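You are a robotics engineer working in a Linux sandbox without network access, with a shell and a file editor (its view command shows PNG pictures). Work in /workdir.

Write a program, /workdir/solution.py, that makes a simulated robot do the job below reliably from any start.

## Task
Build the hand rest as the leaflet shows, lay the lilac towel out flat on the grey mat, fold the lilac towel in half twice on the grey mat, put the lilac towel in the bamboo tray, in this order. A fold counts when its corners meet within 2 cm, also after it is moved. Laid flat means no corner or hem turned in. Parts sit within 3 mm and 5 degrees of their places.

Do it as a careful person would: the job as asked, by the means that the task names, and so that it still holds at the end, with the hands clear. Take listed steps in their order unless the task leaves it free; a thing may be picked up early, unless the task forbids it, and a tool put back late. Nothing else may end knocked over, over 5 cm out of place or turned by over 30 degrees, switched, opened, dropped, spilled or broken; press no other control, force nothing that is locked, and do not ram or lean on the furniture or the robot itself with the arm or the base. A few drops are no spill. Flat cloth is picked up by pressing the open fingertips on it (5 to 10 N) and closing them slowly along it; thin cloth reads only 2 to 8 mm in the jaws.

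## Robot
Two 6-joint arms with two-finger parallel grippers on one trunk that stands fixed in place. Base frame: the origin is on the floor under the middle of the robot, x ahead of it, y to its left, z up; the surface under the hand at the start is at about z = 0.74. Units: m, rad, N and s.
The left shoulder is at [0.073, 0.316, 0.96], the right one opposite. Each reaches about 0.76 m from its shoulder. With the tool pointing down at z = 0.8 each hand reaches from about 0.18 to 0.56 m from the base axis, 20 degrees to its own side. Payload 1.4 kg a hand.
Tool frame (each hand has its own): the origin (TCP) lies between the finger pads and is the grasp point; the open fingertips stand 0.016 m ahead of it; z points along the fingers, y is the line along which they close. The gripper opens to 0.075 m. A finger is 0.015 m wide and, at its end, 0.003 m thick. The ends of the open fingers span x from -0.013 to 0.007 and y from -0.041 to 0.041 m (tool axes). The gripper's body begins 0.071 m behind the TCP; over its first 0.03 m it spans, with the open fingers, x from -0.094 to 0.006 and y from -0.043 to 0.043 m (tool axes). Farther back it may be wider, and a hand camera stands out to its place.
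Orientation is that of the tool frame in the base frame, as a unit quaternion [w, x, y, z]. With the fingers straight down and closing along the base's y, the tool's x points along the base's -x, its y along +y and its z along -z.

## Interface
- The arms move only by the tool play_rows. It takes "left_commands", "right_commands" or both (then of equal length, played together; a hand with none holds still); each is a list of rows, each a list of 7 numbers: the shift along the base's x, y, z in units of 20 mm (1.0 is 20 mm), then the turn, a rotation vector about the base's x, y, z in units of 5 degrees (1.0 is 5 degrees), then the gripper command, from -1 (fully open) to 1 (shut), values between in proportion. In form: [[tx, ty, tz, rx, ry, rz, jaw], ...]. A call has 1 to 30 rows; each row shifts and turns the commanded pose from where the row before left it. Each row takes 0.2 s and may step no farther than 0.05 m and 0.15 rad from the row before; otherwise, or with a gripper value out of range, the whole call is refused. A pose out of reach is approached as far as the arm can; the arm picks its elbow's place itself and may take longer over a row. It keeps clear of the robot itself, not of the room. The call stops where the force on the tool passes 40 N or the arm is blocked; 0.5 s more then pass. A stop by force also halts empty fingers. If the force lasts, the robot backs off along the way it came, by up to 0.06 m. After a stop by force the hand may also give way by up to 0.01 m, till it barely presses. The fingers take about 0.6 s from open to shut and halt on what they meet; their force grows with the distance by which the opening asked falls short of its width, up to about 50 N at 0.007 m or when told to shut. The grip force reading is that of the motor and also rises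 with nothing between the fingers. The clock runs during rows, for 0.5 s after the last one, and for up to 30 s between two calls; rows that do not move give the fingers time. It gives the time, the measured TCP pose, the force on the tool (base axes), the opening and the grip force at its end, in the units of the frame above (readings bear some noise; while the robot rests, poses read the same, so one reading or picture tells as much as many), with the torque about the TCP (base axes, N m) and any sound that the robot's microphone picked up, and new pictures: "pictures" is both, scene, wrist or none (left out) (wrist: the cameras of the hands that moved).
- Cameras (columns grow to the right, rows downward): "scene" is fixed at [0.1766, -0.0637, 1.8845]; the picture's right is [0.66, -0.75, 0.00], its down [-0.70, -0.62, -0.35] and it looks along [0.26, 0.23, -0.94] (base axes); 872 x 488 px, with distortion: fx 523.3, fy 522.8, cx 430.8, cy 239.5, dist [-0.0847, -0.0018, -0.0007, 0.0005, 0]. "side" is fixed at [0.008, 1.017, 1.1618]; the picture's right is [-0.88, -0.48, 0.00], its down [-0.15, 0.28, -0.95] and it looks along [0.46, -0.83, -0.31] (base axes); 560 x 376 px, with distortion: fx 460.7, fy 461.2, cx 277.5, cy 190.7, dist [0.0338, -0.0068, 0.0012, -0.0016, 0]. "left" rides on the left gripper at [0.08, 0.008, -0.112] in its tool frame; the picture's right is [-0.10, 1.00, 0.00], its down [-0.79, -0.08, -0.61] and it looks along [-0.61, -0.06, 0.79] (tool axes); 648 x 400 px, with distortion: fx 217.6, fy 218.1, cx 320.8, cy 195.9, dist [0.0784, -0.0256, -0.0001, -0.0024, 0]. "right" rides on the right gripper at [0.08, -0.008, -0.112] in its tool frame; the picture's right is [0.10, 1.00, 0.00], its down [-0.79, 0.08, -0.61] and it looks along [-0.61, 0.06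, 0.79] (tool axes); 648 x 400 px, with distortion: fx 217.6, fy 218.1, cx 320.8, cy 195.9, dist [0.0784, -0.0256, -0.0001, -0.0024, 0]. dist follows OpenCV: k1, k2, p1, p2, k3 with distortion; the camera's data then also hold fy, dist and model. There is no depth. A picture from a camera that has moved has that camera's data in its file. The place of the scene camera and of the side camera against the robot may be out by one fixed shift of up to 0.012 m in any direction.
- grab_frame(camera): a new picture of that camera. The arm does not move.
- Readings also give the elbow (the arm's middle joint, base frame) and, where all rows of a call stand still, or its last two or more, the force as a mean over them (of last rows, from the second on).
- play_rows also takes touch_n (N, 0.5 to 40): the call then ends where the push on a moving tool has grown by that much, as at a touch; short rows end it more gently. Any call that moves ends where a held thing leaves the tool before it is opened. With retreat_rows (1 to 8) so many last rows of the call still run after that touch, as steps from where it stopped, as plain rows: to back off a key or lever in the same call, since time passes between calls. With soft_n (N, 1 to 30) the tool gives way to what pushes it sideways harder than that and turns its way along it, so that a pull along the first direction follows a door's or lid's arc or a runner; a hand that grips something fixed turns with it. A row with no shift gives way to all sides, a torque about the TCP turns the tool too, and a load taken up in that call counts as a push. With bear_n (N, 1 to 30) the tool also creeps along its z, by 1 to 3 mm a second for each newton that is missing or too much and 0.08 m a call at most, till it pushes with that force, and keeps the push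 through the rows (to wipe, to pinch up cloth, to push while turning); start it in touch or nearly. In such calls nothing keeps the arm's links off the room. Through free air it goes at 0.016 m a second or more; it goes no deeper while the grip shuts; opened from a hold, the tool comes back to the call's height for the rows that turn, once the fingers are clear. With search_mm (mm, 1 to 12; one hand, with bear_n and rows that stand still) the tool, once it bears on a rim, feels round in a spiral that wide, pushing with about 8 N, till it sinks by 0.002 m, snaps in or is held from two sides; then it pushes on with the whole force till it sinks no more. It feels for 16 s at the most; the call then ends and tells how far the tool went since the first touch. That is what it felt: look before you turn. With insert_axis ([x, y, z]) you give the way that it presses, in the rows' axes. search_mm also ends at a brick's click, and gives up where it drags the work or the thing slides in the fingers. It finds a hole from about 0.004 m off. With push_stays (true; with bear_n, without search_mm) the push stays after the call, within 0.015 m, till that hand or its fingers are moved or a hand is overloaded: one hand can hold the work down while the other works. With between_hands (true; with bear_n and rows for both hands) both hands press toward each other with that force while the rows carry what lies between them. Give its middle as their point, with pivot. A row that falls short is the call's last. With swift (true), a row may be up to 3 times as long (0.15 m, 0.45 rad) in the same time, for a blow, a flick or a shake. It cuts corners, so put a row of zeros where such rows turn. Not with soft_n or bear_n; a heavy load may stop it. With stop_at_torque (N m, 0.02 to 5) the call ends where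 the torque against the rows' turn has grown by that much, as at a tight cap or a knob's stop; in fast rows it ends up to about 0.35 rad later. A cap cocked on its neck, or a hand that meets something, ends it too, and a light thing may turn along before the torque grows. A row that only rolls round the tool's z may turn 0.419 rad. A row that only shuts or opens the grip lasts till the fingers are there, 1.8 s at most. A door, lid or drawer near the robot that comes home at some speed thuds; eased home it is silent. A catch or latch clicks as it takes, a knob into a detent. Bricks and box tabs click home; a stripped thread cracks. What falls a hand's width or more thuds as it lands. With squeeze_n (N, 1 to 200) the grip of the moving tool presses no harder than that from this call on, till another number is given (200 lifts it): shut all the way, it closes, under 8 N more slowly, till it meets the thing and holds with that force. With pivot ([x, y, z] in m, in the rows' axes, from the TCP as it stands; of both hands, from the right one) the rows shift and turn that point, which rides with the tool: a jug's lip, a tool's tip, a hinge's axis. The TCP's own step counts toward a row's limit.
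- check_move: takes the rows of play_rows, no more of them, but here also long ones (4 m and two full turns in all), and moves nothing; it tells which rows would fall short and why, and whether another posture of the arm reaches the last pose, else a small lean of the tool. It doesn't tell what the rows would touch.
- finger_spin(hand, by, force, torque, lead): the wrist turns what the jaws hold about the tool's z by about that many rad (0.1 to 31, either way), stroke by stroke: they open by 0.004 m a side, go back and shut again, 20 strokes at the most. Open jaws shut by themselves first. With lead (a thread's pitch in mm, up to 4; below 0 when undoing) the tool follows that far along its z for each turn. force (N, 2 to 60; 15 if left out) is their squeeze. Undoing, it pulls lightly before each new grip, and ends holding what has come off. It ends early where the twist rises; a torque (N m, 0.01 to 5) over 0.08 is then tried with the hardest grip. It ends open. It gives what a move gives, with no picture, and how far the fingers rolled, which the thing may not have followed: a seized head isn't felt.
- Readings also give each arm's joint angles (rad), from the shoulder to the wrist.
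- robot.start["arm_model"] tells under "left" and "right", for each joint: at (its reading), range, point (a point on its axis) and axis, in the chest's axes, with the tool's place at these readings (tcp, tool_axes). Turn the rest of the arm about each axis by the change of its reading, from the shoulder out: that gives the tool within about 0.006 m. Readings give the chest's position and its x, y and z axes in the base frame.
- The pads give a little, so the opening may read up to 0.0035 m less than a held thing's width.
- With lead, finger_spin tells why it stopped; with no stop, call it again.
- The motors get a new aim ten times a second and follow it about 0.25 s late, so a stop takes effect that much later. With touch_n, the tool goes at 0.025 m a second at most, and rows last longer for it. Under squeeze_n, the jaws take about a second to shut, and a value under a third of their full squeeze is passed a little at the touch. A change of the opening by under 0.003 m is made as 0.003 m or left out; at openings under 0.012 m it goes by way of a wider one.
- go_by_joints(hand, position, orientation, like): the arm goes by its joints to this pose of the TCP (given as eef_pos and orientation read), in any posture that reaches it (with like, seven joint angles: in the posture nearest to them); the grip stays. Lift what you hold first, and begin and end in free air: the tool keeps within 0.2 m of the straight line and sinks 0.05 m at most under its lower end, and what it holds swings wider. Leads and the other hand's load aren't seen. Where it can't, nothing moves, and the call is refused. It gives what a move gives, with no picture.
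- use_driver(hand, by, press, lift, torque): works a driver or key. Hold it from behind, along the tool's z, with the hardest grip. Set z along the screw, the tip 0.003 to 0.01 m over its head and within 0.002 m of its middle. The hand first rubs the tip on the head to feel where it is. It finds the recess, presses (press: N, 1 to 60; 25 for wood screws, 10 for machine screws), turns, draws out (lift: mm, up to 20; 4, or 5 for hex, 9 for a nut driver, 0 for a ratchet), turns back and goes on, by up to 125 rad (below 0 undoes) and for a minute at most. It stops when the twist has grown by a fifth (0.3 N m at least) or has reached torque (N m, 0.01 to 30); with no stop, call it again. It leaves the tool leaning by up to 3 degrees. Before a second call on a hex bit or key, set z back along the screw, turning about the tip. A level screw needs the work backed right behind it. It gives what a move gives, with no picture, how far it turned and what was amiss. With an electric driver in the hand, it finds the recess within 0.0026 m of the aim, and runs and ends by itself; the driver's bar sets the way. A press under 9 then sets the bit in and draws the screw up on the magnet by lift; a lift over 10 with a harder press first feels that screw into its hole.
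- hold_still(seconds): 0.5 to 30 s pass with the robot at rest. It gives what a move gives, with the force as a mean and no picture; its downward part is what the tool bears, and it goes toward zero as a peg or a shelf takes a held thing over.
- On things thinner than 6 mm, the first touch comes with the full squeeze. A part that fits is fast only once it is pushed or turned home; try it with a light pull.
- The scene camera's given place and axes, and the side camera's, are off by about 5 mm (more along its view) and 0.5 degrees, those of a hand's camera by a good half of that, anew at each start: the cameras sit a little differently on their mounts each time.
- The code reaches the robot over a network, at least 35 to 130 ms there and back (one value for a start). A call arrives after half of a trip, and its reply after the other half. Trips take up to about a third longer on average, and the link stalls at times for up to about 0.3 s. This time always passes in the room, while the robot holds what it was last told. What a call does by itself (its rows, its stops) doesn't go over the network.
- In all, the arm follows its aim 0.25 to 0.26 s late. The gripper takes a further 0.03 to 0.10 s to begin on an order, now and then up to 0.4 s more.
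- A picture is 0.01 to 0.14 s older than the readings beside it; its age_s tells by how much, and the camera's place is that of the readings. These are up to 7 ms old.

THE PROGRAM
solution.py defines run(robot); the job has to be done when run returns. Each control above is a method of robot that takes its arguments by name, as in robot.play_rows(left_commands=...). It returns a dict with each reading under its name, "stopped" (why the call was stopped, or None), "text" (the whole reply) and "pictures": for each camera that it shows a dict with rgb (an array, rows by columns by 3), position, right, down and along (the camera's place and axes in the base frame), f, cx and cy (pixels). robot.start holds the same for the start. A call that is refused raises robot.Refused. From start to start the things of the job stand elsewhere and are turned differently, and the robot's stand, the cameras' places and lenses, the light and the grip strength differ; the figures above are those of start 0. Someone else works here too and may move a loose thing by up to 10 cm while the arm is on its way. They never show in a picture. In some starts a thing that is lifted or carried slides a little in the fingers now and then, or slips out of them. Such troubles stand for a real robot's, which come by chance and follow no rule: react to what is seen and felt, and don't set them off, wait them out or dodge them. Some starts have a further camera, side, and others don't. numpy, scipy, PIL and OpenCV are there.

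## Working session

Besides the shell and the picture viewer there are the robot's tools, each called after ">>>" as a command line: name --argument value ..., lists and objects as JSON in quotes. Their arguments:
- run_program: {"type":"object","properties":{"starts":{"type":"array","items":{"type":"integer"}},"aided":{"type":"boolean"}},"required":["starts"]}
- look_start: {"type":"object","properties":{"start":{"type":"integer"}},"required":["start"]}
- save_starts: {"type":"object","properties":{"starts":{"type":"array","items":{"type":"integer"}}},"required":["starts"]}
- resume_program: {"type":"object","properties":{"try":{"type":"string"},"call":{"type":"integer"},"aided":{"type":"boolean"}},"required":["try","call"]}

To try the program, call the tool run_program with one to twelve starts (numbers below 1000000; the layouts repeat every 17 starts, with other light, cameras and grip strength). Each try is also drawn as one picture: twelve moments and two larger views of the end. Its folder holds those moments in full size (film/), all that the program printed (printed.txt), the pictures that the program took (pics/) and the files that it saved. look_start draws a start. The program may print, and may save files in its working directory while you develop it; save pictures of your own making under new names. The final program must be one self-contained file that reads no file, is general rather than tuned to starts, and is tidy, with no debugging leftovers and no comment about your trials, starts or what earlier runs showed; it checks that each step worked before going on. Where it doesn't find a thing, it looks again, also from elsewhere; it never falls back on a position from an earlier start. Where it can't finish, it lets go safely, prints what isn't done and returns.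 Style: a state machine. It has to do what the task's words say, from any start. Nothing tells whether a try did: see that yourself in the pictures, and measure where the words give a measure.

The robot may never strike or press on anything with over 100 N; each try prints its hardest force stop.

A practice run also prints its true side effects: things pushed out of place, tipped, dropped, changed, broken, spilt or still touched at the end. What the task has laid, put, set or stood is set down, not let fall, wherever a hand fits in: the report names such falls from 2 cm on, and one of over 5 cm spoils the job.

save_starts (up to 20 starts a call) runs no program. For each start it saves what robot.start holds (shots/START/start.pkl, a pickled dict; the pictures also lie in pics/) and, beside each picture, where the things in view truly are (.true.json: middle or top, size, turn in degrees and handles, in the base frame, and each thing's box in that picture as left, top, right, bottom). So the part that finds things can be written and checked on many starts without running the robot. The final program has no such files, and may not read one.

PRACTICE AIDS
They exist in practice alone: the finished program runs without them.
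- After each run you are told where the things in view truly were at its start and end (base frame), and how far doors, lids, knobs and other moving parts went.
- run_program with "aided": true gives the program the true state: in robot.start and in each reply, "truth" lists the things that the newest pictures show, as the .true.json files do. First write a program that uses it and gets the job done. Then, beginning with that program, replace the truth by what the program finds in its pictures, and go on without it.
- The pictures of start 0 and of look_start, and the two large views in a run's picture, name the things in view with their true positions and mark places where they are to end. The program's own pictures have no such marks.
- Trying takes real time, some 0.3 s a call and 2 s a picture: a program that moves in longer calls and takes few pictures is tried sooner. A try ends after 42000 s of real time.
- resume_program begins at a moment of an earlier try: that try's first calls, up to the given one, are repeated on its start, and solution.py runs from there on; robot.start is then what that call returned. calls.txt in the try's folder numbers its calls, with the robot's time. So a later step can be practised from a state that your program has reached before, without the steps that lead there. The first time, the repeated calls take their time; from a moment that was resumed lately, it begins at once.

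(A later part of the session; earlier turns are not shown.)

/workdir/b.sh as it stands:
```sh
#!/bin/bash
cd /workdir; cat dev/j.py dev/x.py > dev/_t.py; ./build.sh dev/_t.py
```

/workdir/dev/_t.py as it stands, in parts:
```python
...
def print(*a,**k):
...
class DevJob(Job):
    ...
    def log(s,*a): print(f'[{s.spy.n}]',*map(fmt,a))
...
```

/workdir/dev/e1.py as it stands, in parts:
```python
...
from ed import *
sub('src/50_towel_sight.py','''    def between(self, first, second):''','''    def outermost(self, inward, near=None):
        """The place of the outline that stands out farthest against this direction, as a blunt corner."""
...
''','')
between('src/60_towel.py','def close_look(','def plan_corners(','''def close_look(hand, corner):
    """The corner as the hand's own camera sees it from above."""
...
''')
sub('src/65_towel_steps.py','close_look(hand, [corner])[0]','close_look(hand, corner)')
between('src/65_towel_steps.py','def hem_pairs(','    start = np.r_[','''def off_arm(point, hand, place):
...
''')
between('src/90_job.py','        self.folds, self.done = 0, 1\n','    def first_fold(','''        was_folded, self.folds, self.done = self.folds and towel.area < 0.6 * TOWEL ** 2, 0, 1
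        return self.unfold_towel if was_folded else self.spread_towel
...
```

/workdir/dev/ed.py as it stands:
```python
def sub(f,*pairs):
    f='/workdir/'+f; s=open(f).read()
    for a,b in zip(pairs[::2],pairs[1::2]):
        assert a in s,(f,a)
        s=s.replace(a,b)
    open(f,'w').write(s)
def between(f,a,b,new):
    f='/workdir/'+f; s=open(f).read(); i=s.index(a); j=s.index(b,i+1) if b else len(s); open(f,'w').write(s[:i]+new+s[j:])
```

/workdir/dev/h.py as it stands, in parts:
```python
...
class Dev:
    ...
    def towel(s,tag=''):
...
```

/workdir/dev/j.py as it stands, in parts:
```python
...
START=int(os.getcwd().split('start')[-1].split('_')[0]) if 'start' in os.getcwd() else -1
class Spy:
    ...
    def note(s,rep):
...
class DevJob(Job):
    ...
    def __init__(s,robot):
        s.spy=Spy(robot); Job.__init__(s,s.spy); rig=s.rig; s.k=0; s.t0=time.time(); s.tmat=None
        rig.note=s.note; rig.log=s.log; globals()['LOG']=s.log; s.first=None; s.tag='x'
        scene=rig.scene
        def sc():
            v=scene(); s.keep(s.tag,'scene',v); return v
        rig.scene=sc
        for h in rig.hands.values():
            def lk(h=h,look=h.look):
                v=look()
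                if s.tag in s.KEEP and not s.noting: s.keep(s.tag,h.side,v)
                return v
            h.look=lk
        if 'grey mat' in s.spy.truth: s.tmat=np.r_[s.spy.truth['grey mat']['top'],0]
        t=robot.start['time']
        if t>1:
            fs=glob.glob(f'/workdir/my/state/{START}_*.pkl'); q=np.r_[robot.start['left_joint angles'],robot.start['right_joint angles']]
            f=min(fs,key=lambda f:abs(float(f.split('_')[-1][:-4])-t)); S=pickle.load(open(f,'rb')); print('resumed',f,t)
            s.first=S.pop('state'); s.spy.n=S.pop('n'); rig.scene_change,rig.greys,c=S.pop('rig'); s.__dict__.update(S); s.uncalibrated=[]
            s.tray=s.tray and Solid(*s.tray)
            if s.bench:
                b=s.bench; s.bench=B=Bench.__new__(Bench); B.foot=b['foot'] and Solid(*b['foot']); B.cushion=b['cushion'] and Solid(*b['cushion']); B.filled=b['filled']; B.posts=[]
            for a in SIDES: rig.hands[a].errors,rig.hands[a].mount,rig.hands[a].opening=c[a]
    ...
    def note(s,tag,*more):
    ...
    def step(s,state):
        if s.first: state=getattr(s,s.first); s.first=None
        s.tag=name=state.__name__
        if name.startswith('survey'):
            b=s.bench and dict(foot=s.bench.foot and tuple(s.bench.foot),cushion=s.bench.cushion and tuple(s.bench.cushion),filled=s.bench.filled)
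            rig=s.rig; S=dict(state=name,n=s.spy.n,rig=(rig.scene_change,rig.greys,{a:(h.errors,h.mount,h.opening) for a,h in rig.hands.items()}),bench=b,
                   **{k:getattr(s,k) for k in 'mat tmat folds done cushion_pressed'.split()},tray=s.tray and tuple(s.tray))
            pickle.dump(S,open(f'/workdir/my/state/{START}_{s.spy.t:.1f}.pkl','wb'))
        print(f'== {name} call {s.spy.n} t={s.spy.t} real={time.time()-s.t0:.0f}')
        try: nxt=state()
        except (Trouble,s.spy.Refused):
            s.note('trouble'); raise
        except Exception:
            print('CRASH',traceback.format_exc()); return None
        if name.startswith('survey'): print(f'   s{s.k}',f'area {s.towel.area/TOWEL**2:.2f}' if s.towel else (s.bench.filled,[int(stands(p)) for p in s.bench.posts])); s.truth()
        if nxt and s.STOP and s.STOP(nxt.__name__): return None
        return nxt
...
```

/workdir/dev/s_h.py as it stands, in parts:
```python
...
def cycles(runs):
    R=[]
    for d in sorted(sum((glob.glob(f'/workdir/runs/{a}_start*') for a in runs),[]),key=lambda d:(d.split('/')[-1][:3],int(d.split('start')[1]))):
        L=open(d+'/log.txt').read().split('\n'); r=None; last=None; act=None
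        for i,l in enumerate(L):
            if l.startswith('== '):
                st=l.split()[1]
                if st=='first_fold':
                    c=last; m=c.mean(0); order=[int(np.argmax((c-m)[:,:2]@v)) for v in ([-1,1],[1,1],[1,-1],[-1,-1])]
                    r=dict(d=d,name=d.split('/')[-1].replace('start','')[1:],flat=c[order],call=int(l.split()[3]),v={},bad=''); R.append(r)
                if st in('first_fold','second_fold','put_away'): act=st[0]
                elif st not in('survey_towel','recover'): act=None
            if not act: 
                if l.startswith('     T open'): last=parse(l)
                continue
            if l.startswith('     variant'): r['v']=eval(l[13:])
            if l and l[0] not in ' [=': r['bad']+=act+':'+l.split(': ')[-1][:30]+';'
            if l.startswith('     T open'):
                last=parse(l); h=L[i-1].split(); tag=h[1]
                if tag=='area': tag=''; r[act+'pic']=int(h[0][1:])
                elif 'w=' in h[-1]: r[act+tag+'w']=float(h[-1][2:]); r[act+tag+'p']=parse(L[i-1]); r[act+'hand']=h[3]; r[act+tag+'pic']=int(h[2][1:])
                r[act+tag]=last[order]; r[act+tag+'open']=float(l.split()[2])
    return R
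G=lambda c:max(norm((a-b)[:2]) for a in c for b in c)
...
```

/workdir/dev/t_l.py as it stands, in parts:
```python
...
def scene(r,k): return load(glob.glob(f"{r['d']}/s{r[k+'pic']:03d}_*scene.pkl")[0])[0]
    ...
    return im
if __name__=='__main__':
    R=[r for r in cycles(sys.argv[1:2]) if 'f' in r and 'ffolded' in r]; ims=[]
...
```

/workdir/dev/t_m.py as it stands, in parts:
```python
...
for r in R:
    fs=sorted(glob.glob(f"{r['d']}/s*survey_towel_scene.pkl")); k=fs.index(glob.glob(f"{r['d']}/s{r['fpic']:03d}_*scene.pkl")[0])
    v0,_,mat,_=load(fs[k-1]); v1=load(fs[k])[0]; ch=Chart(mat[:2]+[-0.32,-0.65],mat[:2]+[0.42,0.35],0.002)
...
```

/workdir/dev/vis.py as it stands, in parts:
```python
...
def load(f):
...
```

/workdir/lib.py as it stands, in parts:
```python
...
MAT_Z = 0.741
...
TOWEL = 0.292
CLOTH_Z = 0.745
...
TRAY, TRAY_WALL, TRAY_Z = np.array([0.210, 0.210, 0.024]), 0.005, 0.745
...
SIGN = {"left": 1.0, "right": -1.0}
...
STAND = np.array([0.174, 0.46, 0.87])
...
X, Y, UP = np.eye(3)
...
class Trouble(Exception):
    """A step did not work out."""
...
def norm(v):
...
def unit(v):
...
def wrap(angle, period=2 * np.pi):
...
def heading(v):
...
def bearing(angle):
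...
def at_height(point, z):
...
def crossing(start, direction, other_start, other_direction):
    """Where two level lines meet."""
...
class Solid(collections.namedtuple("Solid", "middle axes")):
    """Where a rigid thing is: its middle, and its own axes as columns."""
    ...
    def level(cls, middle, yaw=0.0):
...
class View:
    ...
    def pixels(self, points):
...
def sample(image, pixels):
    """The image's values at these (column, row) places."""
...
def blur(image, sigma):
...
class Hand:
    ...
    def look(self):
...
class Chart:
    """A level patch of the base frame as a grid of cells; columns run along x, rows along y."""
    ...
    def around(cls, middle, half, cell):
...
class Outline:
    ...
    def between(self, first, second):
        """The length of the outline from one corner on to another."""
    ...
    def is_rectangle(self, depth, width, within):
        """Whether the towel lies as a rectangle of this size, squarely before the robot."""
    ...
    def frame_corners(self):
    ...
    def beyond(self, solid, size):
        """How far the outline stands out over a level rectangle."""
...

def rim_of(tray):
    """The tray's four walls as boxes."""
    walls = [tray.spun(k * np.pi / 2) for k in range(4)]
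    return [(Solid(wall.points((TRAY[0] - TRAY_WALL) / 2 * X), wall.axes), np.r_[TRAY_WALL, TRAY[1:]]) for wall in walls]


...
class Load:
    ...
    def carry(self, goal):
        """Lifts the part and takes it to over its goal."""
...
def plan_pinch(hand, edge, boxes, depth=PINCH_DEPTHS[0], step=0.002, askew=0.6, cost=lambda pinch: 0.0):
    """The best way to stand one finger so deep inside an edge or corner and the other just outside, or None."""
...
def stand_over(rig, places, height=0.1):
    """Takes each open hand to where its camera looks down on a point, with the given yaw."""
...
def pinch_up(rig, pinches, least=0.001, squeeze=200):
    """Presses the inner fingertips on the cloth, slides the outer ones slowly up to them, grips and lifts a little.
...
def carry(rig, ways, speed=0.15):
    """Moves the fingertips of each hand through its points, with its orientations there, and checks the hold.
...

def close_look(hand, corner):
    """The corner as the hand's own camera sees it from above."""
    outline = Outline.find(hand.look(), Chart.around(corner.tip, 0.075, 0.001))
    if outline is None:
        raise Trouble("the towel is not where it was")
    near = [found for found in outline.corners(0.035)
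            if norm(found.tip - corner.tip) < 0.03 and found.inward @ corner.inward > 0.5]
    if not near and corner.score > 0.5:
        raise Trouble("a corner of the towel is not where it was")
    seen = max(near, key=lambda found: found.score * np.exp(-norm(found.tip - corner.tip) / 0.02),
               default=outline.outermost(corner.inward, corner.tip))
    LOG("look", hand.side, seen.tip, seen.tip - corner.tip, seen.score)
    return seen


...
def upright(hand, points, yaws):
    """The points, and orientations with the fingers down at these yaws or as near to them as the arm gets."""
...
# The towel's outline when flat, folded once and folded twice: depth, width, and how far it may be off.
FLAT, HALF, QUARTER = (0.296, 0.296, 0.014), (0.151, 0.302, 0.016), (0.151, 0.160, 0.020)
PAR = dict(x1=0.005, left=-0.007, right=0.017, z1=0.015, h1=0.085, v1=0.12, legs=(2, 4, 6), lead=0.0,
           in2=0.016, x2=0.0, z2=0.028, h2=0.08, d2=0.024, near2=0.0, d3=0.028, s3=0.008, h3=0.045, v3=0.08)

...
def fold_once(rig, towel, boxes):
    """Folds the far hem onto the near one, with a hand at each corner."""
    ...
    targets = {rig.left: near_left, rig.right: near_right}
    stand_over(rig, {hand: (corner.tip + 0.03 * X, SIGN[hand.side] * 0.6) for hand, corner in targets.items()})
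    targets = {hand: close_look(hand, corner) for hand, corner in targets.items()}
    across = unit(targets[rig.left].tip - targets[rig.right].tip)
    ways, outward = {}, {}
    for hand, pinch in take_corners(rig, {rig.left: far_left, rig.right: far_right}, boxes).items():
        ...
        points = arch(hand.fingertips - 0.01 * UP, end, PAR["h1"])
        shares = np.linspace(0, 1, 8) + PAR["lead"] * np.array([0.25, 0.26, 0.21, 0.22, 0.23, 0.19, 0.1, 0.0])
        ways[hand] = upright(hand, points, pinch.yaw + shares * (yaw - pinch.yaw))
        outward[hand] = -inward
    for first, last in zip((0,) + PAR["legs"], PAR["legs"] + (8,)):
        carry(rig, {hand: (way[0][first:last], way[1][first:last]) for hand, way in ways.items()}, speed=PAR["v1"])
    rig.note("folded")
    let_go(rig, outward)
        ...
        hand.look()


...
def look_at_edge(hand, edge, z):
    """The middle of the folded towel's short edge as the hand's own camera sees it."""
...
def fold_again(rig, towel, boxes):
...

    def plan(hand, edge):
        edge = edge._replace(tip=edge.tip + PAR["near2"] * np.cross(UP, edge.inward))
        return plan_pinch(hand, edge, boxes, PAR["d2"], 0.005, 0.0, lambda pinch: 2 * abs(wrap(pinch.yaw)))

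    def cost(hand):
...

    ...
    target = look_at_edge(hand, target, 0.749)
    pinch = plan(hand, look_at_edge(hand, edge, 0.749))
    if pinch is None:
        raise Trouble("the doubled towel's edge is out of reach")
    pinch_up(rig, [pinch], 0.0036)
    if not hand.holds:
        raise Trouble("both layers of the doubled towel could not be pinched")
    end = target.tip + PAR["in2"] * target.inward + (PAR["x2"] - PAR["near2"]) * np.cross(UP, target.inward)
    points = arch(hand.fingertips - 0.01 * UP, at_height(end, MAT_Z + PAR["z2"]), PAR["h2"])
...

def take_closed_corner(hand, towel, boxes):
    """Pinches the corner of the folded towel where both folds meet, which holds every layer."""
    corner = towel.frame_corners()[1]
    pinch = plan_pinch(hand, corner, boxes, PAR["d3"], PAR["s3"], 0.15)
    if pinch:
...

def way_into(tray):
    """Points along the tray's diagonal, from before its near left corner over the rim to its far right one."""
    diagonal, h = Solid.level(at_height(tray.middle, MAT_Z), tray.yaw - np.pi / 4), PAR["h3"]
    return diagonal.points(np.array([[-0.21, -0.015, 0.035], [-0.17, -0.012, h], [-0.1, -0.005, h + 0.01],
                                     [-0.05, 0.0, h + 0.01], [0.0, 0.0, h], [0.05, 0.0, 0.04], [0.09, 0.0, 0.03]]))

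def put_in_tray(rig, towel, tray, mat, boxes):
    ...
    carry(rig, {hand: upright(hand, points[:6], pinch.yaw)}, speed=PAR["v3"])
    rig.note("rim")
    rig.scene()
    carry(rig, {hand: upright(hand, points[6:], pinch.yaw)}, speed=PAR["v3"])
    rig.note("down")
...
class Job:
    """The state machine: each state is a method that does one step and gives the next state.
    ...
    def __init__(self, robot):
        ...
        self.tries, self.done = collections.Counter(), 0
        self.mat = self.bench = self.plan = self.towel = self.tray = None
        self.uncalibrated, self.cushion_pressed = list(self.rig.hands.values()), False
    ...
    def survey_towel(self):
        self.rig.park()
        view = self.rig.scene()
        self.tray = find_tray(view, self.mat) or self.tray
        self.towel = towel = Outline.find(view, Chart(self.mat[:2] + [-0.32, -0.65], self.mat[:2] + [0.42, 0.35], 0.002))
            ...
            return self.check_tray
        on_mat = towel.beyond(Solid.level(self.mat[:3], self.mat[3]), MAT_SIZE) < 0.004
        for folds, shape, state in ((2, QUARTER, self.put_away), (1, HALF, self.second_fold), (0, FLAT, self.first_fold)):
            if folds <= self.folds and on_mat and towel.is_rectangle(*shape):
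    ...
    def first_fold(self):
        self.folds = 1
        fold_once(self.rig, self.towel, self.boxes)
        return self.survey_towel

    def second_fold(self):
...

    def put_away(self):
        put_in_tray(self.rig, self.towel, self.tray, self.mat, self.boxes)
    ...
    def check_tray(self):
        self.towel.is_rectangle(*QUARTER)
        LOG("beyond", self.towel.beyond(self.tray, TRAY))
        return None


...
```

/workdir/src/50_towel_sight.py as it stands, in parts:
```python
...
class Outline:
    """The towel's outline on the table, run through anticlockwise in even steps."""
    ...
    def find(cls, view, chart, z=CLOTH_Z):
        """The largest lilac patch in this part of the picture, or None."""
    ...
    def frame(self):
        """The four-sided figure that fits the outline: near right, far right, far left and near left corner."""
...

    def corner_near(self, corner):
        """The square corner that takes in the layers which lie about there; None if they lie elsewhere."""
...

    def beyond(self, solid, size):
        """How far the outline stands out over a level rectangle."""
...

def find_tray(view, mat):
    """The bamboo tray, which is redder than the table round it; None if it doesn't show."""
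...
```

```bash
cd /workdir && python3 - <<'E'
import sys; sys.path.insert(0,'dev')
from ed import *
f='src/50_towel_sight.py'
s=open(f).read()
a=s.index('    def corner_near'); b=s.index('    def beyond')
s=s[:a]+'''    def overhang(self, flat):
        """How far the doubled towel stands out over the near hem of the flat one, at its left and at its right."""
        near_right, _, _, near_left = flat.frame()
        ahead, across, _ = Solid.level(near_right, heading(near_left - near_right) - np.pi / 2).own(self.points).T
        return [-ahead[np.abs(across - at) < 0.012].min(initial=TOWEL) for at in (TOWEL - 0.03, 0.025)]

'''+s[b:]
s=s.replace('''def find_tray(view, mat):''','''def top_edge(view, corner, along, inward):
    """The top layer's edge near a corner, as the innermost line where the cloth gets brighter: point and direction."""
    runs, depths, slopes = np.arange(0.004, 0.056, 0.002), np.arange(-0.012, 0.04, 0.001), np.linspace(-0.3, 0.3, 21)
    points = corner + runs[:, None] * along + (depths[:, None, None] + slopes[:, None] * runs)[..., None] * inward
    blue = np.log(blur(view.image[..., 2], 0.5) + 5)
    inside, outside = (sample(blue, view.pixels(points + side * inward)) for side in (0.0015, -0.0015))
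    scores = np.clip(inside - outside, -0.08, 0.16).mean(2)
    best = scores.max(1)
    peaks = np.flatnonzero((best == ndimage.maximum_filter1d(best, 5)) & (best > 0.04))
    peak = peaks[-1] if len(peaks) else best.argmax()
    return corner + depths[peak] * inward, unit(along + slopes[scores[peak].argmax()] * inward)


def corner_gap(view, middle, level, overhang):
    """How far apart the corners of the twice folded towel lie, at its near left.

    The top layer is the brightest, and lower ones show where they stand out. The bottom one is hidden as far as the
    first fold's overhang and the top layer, which is of one piece with it, have taken up its length."""
    outline = Outline.find(view, Chart.around(middle, 0.14, 0.001), level + 0.011)
    near_right, _, far_left, near_left = outline.frame()
    ahead, right = unit(far_left - near_left), unit(near_right - near_left)
    top = at_height(near_left + 0.01 * (ahead + right), level + 0.023)
    for _ in range(3):
        top = crossing(*top_edge(view, top, ahead, right), *top_edge(view, top, right, ahead))
    own = (outline.points - top) @ np.array([ahead, right]).T
    near = own[own.max(1) < 0.025]
    lower = [near[np.argmin(near @ bearing(angle)[:2])] for angle in (0.25, np.pi / 4, 1.3)]
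    width = own[np.abs(own[:, 0] - 0.025) < 0.012, 1].max()
    bottom = [lower[0][0] + max(0.0, overhang - 0.002), 1.6 * (width - 0.1405)]
    corners = np.vstack([[0.0, 0.0], lower, bottom])
    LOG("corners", top, corners)
    return np.linalg.norm(corners - corners[:, None], axis=2).max()


def find_tray(view, mat):''')
open(f,'w').write(s)
E
./b.sh; cat > dev/t_n.py <<'E'
from t_l import *
def before(r):
    fs=sorted(glob.glob(f"{r['d']}/s*survey_towel_scene.pkl")); k=fs.index(glob.glob(f"{r['d']}/s{r['fpic']:03d}_*scene.pkl")[0])
    v0,_,mat,_=load(fs[k-1]); ch=Chart(mat[:2]+[-0.32,-0.65],mat[:2]+[0.42,0.35],0.002)
    return Outline.find(load(fs[k])[0],ch).overhang(Outline.find(v0,ch))
if __name__=='__main__':
    key=sys.argv[1]; A=[]; got=[]; lib.LOG=lambda *a:got.append(a)
    for r in cycles(sys.argv[2:]):
        if not(key in r and ('pdown' in r or key=='s') and 'sfolded' in r): continue
        v=scene(r,key); c=r[key]/1000; oh=before(r); g=corner_gap(v,c.mean(0)+[0.07,-0.07,0],TRAY_Z if key=='p' else MAT_Z,oh[0]); F=r['f']
        A.append([G(r[key]),1000*g,G(r['p']) if 'p' in r else 0,1000*oh[0],(F[0]-F[1])[0],1000*oh[1],(F[3]-F[2])[0]])
        print(r['name'],np.round(A[-1]).astype(int),(1000*(got[-1][1]-c[3])[:2]).round().astype(int),'est',(1000*got[-1][2][1:]*[1,-1]).round().astype(int).ravel(),'true',(r[key]-r[key][3])[[1,2,0],:2].ravel())
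    A=np.array(A); d=A[:,0]-A[:,1]; print(d.mean(),d.std())
E
python3 dev/t_n.py p 079
```

```text
2461 solution.py
79_35 [ 26  32  26  12 -11   8   9] [1 2] est [-16 -21  -5   6  -2   8  -6 -16] true [ -6  -4  -5   9 -16 -15]
79_35 [28 31 28  6  2  9  8] [-2 -3] est [-20  -8 -18  -5   3  12 -16  -7] true [-20  -5  -6  11 -23 -11]
79_35 [26 26 26  6  8 11  6] [ 0 -1] est [-15  -7   0  13   1  14 -11  -7] true [-18  -3  -2  13 -17  -8]
79_36 [23 27 23  6  8  2  0] [-1 -1] est [-4 -8  8 12 12 14  0 -1] true [-7 -5  4 15 -4 -7]
79_36 [34 32 34 20 23 37 34] [ 0 -1] est [-27  16 -25  19 -22  21  -9   9] true [-25  12 -24  24  -4   9]
79_36 [32 29 32 12 11 28 17] [ 0 -1] est [-27   6 -12  26 -11  27 -17  -1] true [-28  12 -12  30 -19   6]
79_38 [17 16 17 15 14  5  2] [ 1 -1] est [-6 12 -5 14 -3 15  8  4] true [-3 15  1 17  9  9]
79_38 [23 23 23  7  2  6  2] [ 0 -1] est [-4 12  2 22  3 23  2 11] true [-1 15  6 22 -1 11]
79_38 [24 27 24 19 14 15  7] [-2 -3] est [-3 14 -2 17  9 25 14 12] true [-3 16  5 23  9  8]
79_39 [22 24 22 20  9 14  7] [-8  0] est [ 1 -1 13 18 14 19 19  7] true [-8  4  3 22  0  1]
79_39 [ 19  22  19   5 -12   6   3] [ 1 -7] est [-10  13  -8  16   5  21  -7  10] true [ 0 12  3 19 -7  9]
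79_39 [14 13 14  4 -1 10  3] [ 0 -1] est [-5  1  0  7  5 10 -3 -1] true [-2  8  2 12 -6  1]
79_40 [ 33  35  33   7 -28   3  -5] [-1  2] est [-11  -7  -9  -4  19  11  -6  -5] true [ 21   6  13  15 -11   0]
79_41 [16 15 16  9  5 10  8] [0 0] est [-6  5 -3 10  4 13  1 -1] true [-5 12 -1 16 -5  4]
79_41 [28 30 28  2 -2 28 27] [ 0 -1] est [-28   5 -28   7 -12  19 -28   9] true [-26   3 -19  19 -27   6]
79_41 [20 20 20  4  3 10  1] [-2 -1] est [-8  5 -7  8  6 18 -6  9] true [-9 10  0 20 -8  9]
79_42 [19 20 19 13  4 10  6] [-1 -1] est [-9  6 -7 11  7 18  2  5] true [-11  12   3  19 -10   8]
79_42 [11 14 11 15 15  7  7] [-1 -4] est [-12   2  -7  10  -4  12   1  -1] true [-9  7  0  4 -9  1]
79_42 [19 23 19  8  8 16 -5] [ 0 -1] est [-12  -2  -2  16   1  18  -6   2] true [-14   2   0  15 -11   2]
79_43 [21 19 21  7 -4 21  5] [ 0 -2] est [-13  12 -11  16  -8  18  -8  12] true [ -7  17 -11  18 -11  12]
79_43 [ 31  37  31   2 -17   2  -6] [-2 -1] est [-12 -14 -10 -11  21   5 -12 -10] true [ 15   1  13   6 -13 -11]
79_43 [14 19 14  2  0  8 -1] [ 0 -1] est [-1  1  4 11  8 13  0 -4] true [ 2  6  0 14  0  3]
79_44 [17 16 17  3 -1  3 -2] [-1  0] est [-4  4  1 12  6 15 -2  6] true [-2 11  1 17 -2  8]
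79_44 [26 30 26  2 -1  8 -9] [ 0 -1] est [-1 -7 12 18 14 18 -1  0] true [ 0 -2 12 19 -1 -4]
79_45 [20 22 20 11  7 12  7] [-8  1] est [ 2  9  8 16 11 18 11  5] true [-4 12  2 20 -1  6]
79_45 [21 24 21 11  3 11  5] [-1 -2] est [-17   3 -14   7   2  18  -8   4] true [-15   9   0  18 -17   5]
79_45 [26 22 26 21 17  4 -3] [2 0] est [ 1 12  3 17  6 19 20 10] true [ 5 20  7 21 20 16]
-1.3289069351515552 2.6768577411141985
```

```bash
cd /workdir && python3 - <<'E'
import sys; sys.path.insert(0,'dev')
from ed import *
sub('src/50_towel_sight.py','max(0.0, overhang - 0.002)','max(0.0, overhang - 0.005)',
'''def rim_of(tray):''','''def robot_stand():
    """The robot's own stand, as a box."""
    return Solid.level(STAND[2] / 2 * UP), STAND * [2, 2, 1]


def rim_of(tray):''')
f='src/65_towel_steps.py'
sub(f,'''FLAT, HALF, QUARTER = (0.296, 0.296, 0.014), (0.151, 0.302, 0.016), (0.151, 0.160, 0.020)''','''FLAT, HALF, QUARTER = (0.296, 0.296, 0.014), (0.151, 0.302, 0.022), (0.153, 0.155, 0.024)''',
'x1=0.005, left=-0.007, right=0.017, z1=0.015, h1=0.085, v1=0.12, legs=(2, 4, 6), lead=0.0,','x1=0.005, left=-0.001, right=0.026, z1=0.015, h1=0.085, bow=0.0,',
'in2=0.016, x2=0.0, z2=0.028, h2=0.08, d2=0.024, near2=0.0, d3=0.028, s3=0.008,','in2=0.017, x2=-0.005, z2=0.028, h2=0.08, d2=0.028, near2=0.01, s3=0.008,',
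'''        shares = np.linspace(0, 1, 8) + PAR["lead"] * np.array([0.25, 0.26, 0.21, 0.22, 0.23, 0.19, 0.1, 0.0])
        ways[hand] = upright(hand, points, pinch.yaw + shares * (yaw - pinch.yaw))
''','''        points += PAR["bow"] * np.array([0.3, 0.8, 1.0, 1.0, 0.8, 0.5, 0.2, 0.0])[:, None] * hem
        ways[hand] = upright(hand, points, np.linspace(pinch.yaw, yaw, len(points)))
''','''    for first, last in zip((0,) + PAR["legs"], PAR["legs"] + (8,)):
        carry(rig, {hand: (way[0][first:last], way[1][first:last]) for hand, way in ways.items()}, speed=PAR["v1"])
''','''    carry(rig, ways, speed=0.12)
''','''    stand_over(rig, {hand: (corner.tip + 0.03 * X, SIGN[hand.side] * 0.6) for hand, corner in targets.items()})
    for hand in targets:
        hand.look()
''','',
'''    def plan(hand, edge):
        edge = edge._replace(tip=edge.tip + PAR["near2"] * np.cross(UP, edge.inward))
        return plan_pinch(hand, edge, boxes, PAR["d2"], 0.005, 0.0, lambda pinch: 2 * abs(wrap(pinch.yaw)))
''','''    def plan(hand, edge, deeper=0.0):
        edge = edge._replace(tip=edge.tip + PAR["near2"] * np.cross(UP, edge.inward))
        return plan_pinch(hand, edge, boxes + [robot_stand()], PAR["d2"] + deeper, 0.005 + deeper / 3, 0.0,
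                          lambda pinch: 2 * abs(wrap(pinch.yaw)))
''','''    pinch = plan(hand, look_at_edge(hand, edge, 0.749))
    if pinch is None:
        raise Trouble("the doubled towel's edge is out of reach")
    pinch_up(rig, [pinch], 0.0036)
    if not hand.holds:
        raise Trouble("both layers of the doubled towel could not be pinched")
''','''    for deeper in (0.0, 0.005, 0.01):
        pinch = plan(hand, look_at_edge(hand, edge, 0.749), deeper)
        if pinch is None:
            raise Trouble("the doubled towel's edge is out of reach")
        pinch_up(rig, [pinch], 0.0036)
        if hand.holds:
            break
    else:
        raise Trouble("both layers of the doubled towel could not be pinched")
''','[0.05, 0.0, 0.04], [0.09, 0.0, 0.03]','[0.045, 0.0, 0.04], [0.08, 0.0, 0.03]')
between(f,'    corner = towel.frame_corners()[1]\n','\n\ndef way_into','''    corner = towel.frame_corners()[1]._replace(score=0.0)
    for depth, least in ((0.028, 0.0036), (0.034, 0.0036), (0.040, 0.002)):
        pinch = plan_pinch(hand, corner, boxes, depth, PAR["s3"], 0.15)
        if pinch:
            stand_over(hand.rig, {hand: (pinch.point, pinch.yaw)})
            pinch = plan_pinch(hand, close_look(hand, corner, 0.756), boxes, depth, PAR["s3"], 0.15)
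        if pinch:
            pinch_up(hand.rig, [pinch], least)
        if hand.holds:
            return pinch
    raise Trouble("the folded towel's closed corner could not be pinched")
''')
sub('src/60_towel.py','def close_look(hand, corner):','def close_look(hand, corner, z=CLOTH_Z):','Chart.around(corner.tip, 0.075, 0.001))','Chart.around(corner.tip, 0.075, 0.001), z)')
f='src/90_job.py'
sub(f,'''        view = self.rig.scene()
        self.tray = find_tray''','''        self.view = view = self.rig.scene()
        self.tray = find_tray''','MAT_SIZE) < 0.004','MAT_SIZE) < (0.008 if self.folds else 0.0)',
'((2, QUARTER, self.put_away), (1, HALF, self.second_fold), (0, FLAT, self.first_fold))','((2, QUARTER, self.check_second_fold), (1, HALF, self.check_first_fold),\n                                    (0, FLAT, self.first_fold))',
'''        self.folds = 1
        fold_once(self.rig, self.towel, self.boxes)
        return self.survey_towel
''','''        self.folds, self.flat, self.overhang = 1, self.towel, None
        fold_once(self.rig, self.towel, self.boxes)
        return self.survey_towel

    def check_first_fold(self):
        self.overhang = self.overhang or self.towel.overhang(self.flat)
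        LOG("overhang", np.array(self.overhang))
        return self.second_fold if max(self.overhang) < PAR["g1"] else self.fold_anew
''','''    def put_away(self):''','''    def check_second_fold(self):
        gap = corner_gap(self.view, self.towel.middle, MAT_Z, self.overhang[0])
        LOG("gap", gap)
        return self.put_away if gap < PAR["g2"] else self.fold_anew

    def fold_anew(self):
        self.folds, self.done, self.tried_places = 0, 1, []
        return self.unfold_towel

    def put_away(self):''','''        self.towel.is_rectangle(*QUARTER)
        LOG("beyond", self.towel.beyond(self.tray, TRAY))
        return None
''','''        gap = corner_gap(self.view, self.towel.middle, TRAY_Z, self.overhang[0])
        inside = self.towel.beyond(self.tray, TRAY) < 0.0
        LOG("gap", gap, self.towel.beyond(self.tray, TRAY))
        return None if inside and self.towel.is_rectangle(*QUARTER) and gap < PAR["g3"] else self.fold_anew
''','self.mat = self.bench = self.plan = self.towel = self.tray = None','self.mat = self.bench = self.plan = self.tray = None\n        self.view = self.towel = self.flat = self.overhang = None')
sub('src/65_towel_steps.py','h3=0.045, v3=0.08)','h3=0.045, v3=0.08,\n           g1=0.02, g2=0.024, g3=0.019)','''    rig.note("rim")
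    rig.scene()
''','''    rig.note("rim")
''')
sub('dev/j.py',"for k in 'mat tmat folds done cushion_pressed'.split()}","for k in 'mat tmat folds done cushion_pressed overhang'.split()},flat=s.flat and s.flat.__dict__","            s.tray=s.tray and Solid(*s.tray)\n","            s.tray=s.tray and Solid(*s.tray)\n            if s.flat: d=s.flat; s.flat=Outline.__new__(Outline); s.flat.__dict__.update(d)\n")
sub('dev/s_h.py',"elif st not in('survey_towel','recover'): act=None","elif st not in('survey_towel','recover') and not st.startswith('check'): act=None",
"            if l.startswith('     variant')","            if re.match(r'\\[\\d+\\] gap ',l): r[act+'est']=1000*float(l.split()[2])\n            if l.startswith('     variant')",
"""G{G(r['s']):2.0f}\"""","""G{G(r['s']):2.0f}/{r.get('sest',0):2.0f}\"""","""G{G(r['p']):2.0f}\"""","""G{G(r['p']):2.0f}/{r.get('pest',0):2.0f}\"""")
E
cat > dev/x.py <<'E'
DevJob.MOST_TRIES=dict(Job.MOST_TRIES,spread_towel=30,pull_towel=16,unfold_towel=16,put_away=6,second_fold=7,first_fold=4,survey_parts=20,survey_towel=70)
PAR.update(g1=0.024,g2=1,g3=0)
DevJob.KEEP=()
V1=[dict(bow=0.0,left=-0.001,right=0.026),dict(bow=0.02,left=-0.001,right=0.026),dict(bow=0.0,left=-0.005,right=0.029),dict(bow=0.02,left=-0.005,right=0.029)]
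V2=[dict(z2=0.028,s3=0.008),dict(z2=0.02,s3=0.008),dict(z2=0.028,s3=0.012),dict(z2=0.02,s3=0.012)]
_ff=Job.first_fold
def first_fold(s):
    k=s.tries['first_fold']+START
    v=dict(V1[k%4],**V2[(k+START//4+(s.tries['first_fold']>2))%4]); PAR.update(v); print('     variant',v)
    return _ff(s)
DevJob.first_fold=first_fold
def fold_anew(s):
    return Job.fold_anew(s) if s.tries['first_fold']<4 and s.tries['check_tray']<3 else None
DevJob.fold_anew=fold_anew
E
./b.sh; sed -n '/^def take_closed_corner/,/^def way_into/p' src/65_towel_steps.py; python3 -m pyflakes solution.py 2>/dev/null | head; python3 -c "
import lib; print(lib.robot_stand())"
```

```text
2480 solution.py
def take_closed_corner(hand, towel, boxes):
    """Pinches the corner of the folded towel where both folds meet, which holds every layer."""
    corner = towel.frame_corners()[1]._replace(score=0.0)
    for depth, least in ((0.028, 0.0036), (0.034, 0.0036), (0.040, 0.002)):
        pinch = plan_pinch(hand, corner, boxes, depth, PAR["s3"], 0.15)
        if pinch:
            stand_over(hand.rig, {hand: (pinch.point, pinch.yaw)})
            pinch = plan_pinch(hand, close_look(hand, corner, 0.756), boxes, depth, PAR["s3"], 0.15)
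        if pinch:
            pinch_up(hand.rig, [pinch], least)
        if hand.holds:
            return pinch
    raise Trouble("the folded towel's closed corner could not be pinched")


def way_into(tray):
(Solid(middle=array([0.   , 0.   , 0.435]), axes=array([[1., 0., 0.],
       [0., 1., 0.],
       [0., 0., 1.]])), array([0.348, 0.92 , 0.87 ]))
```

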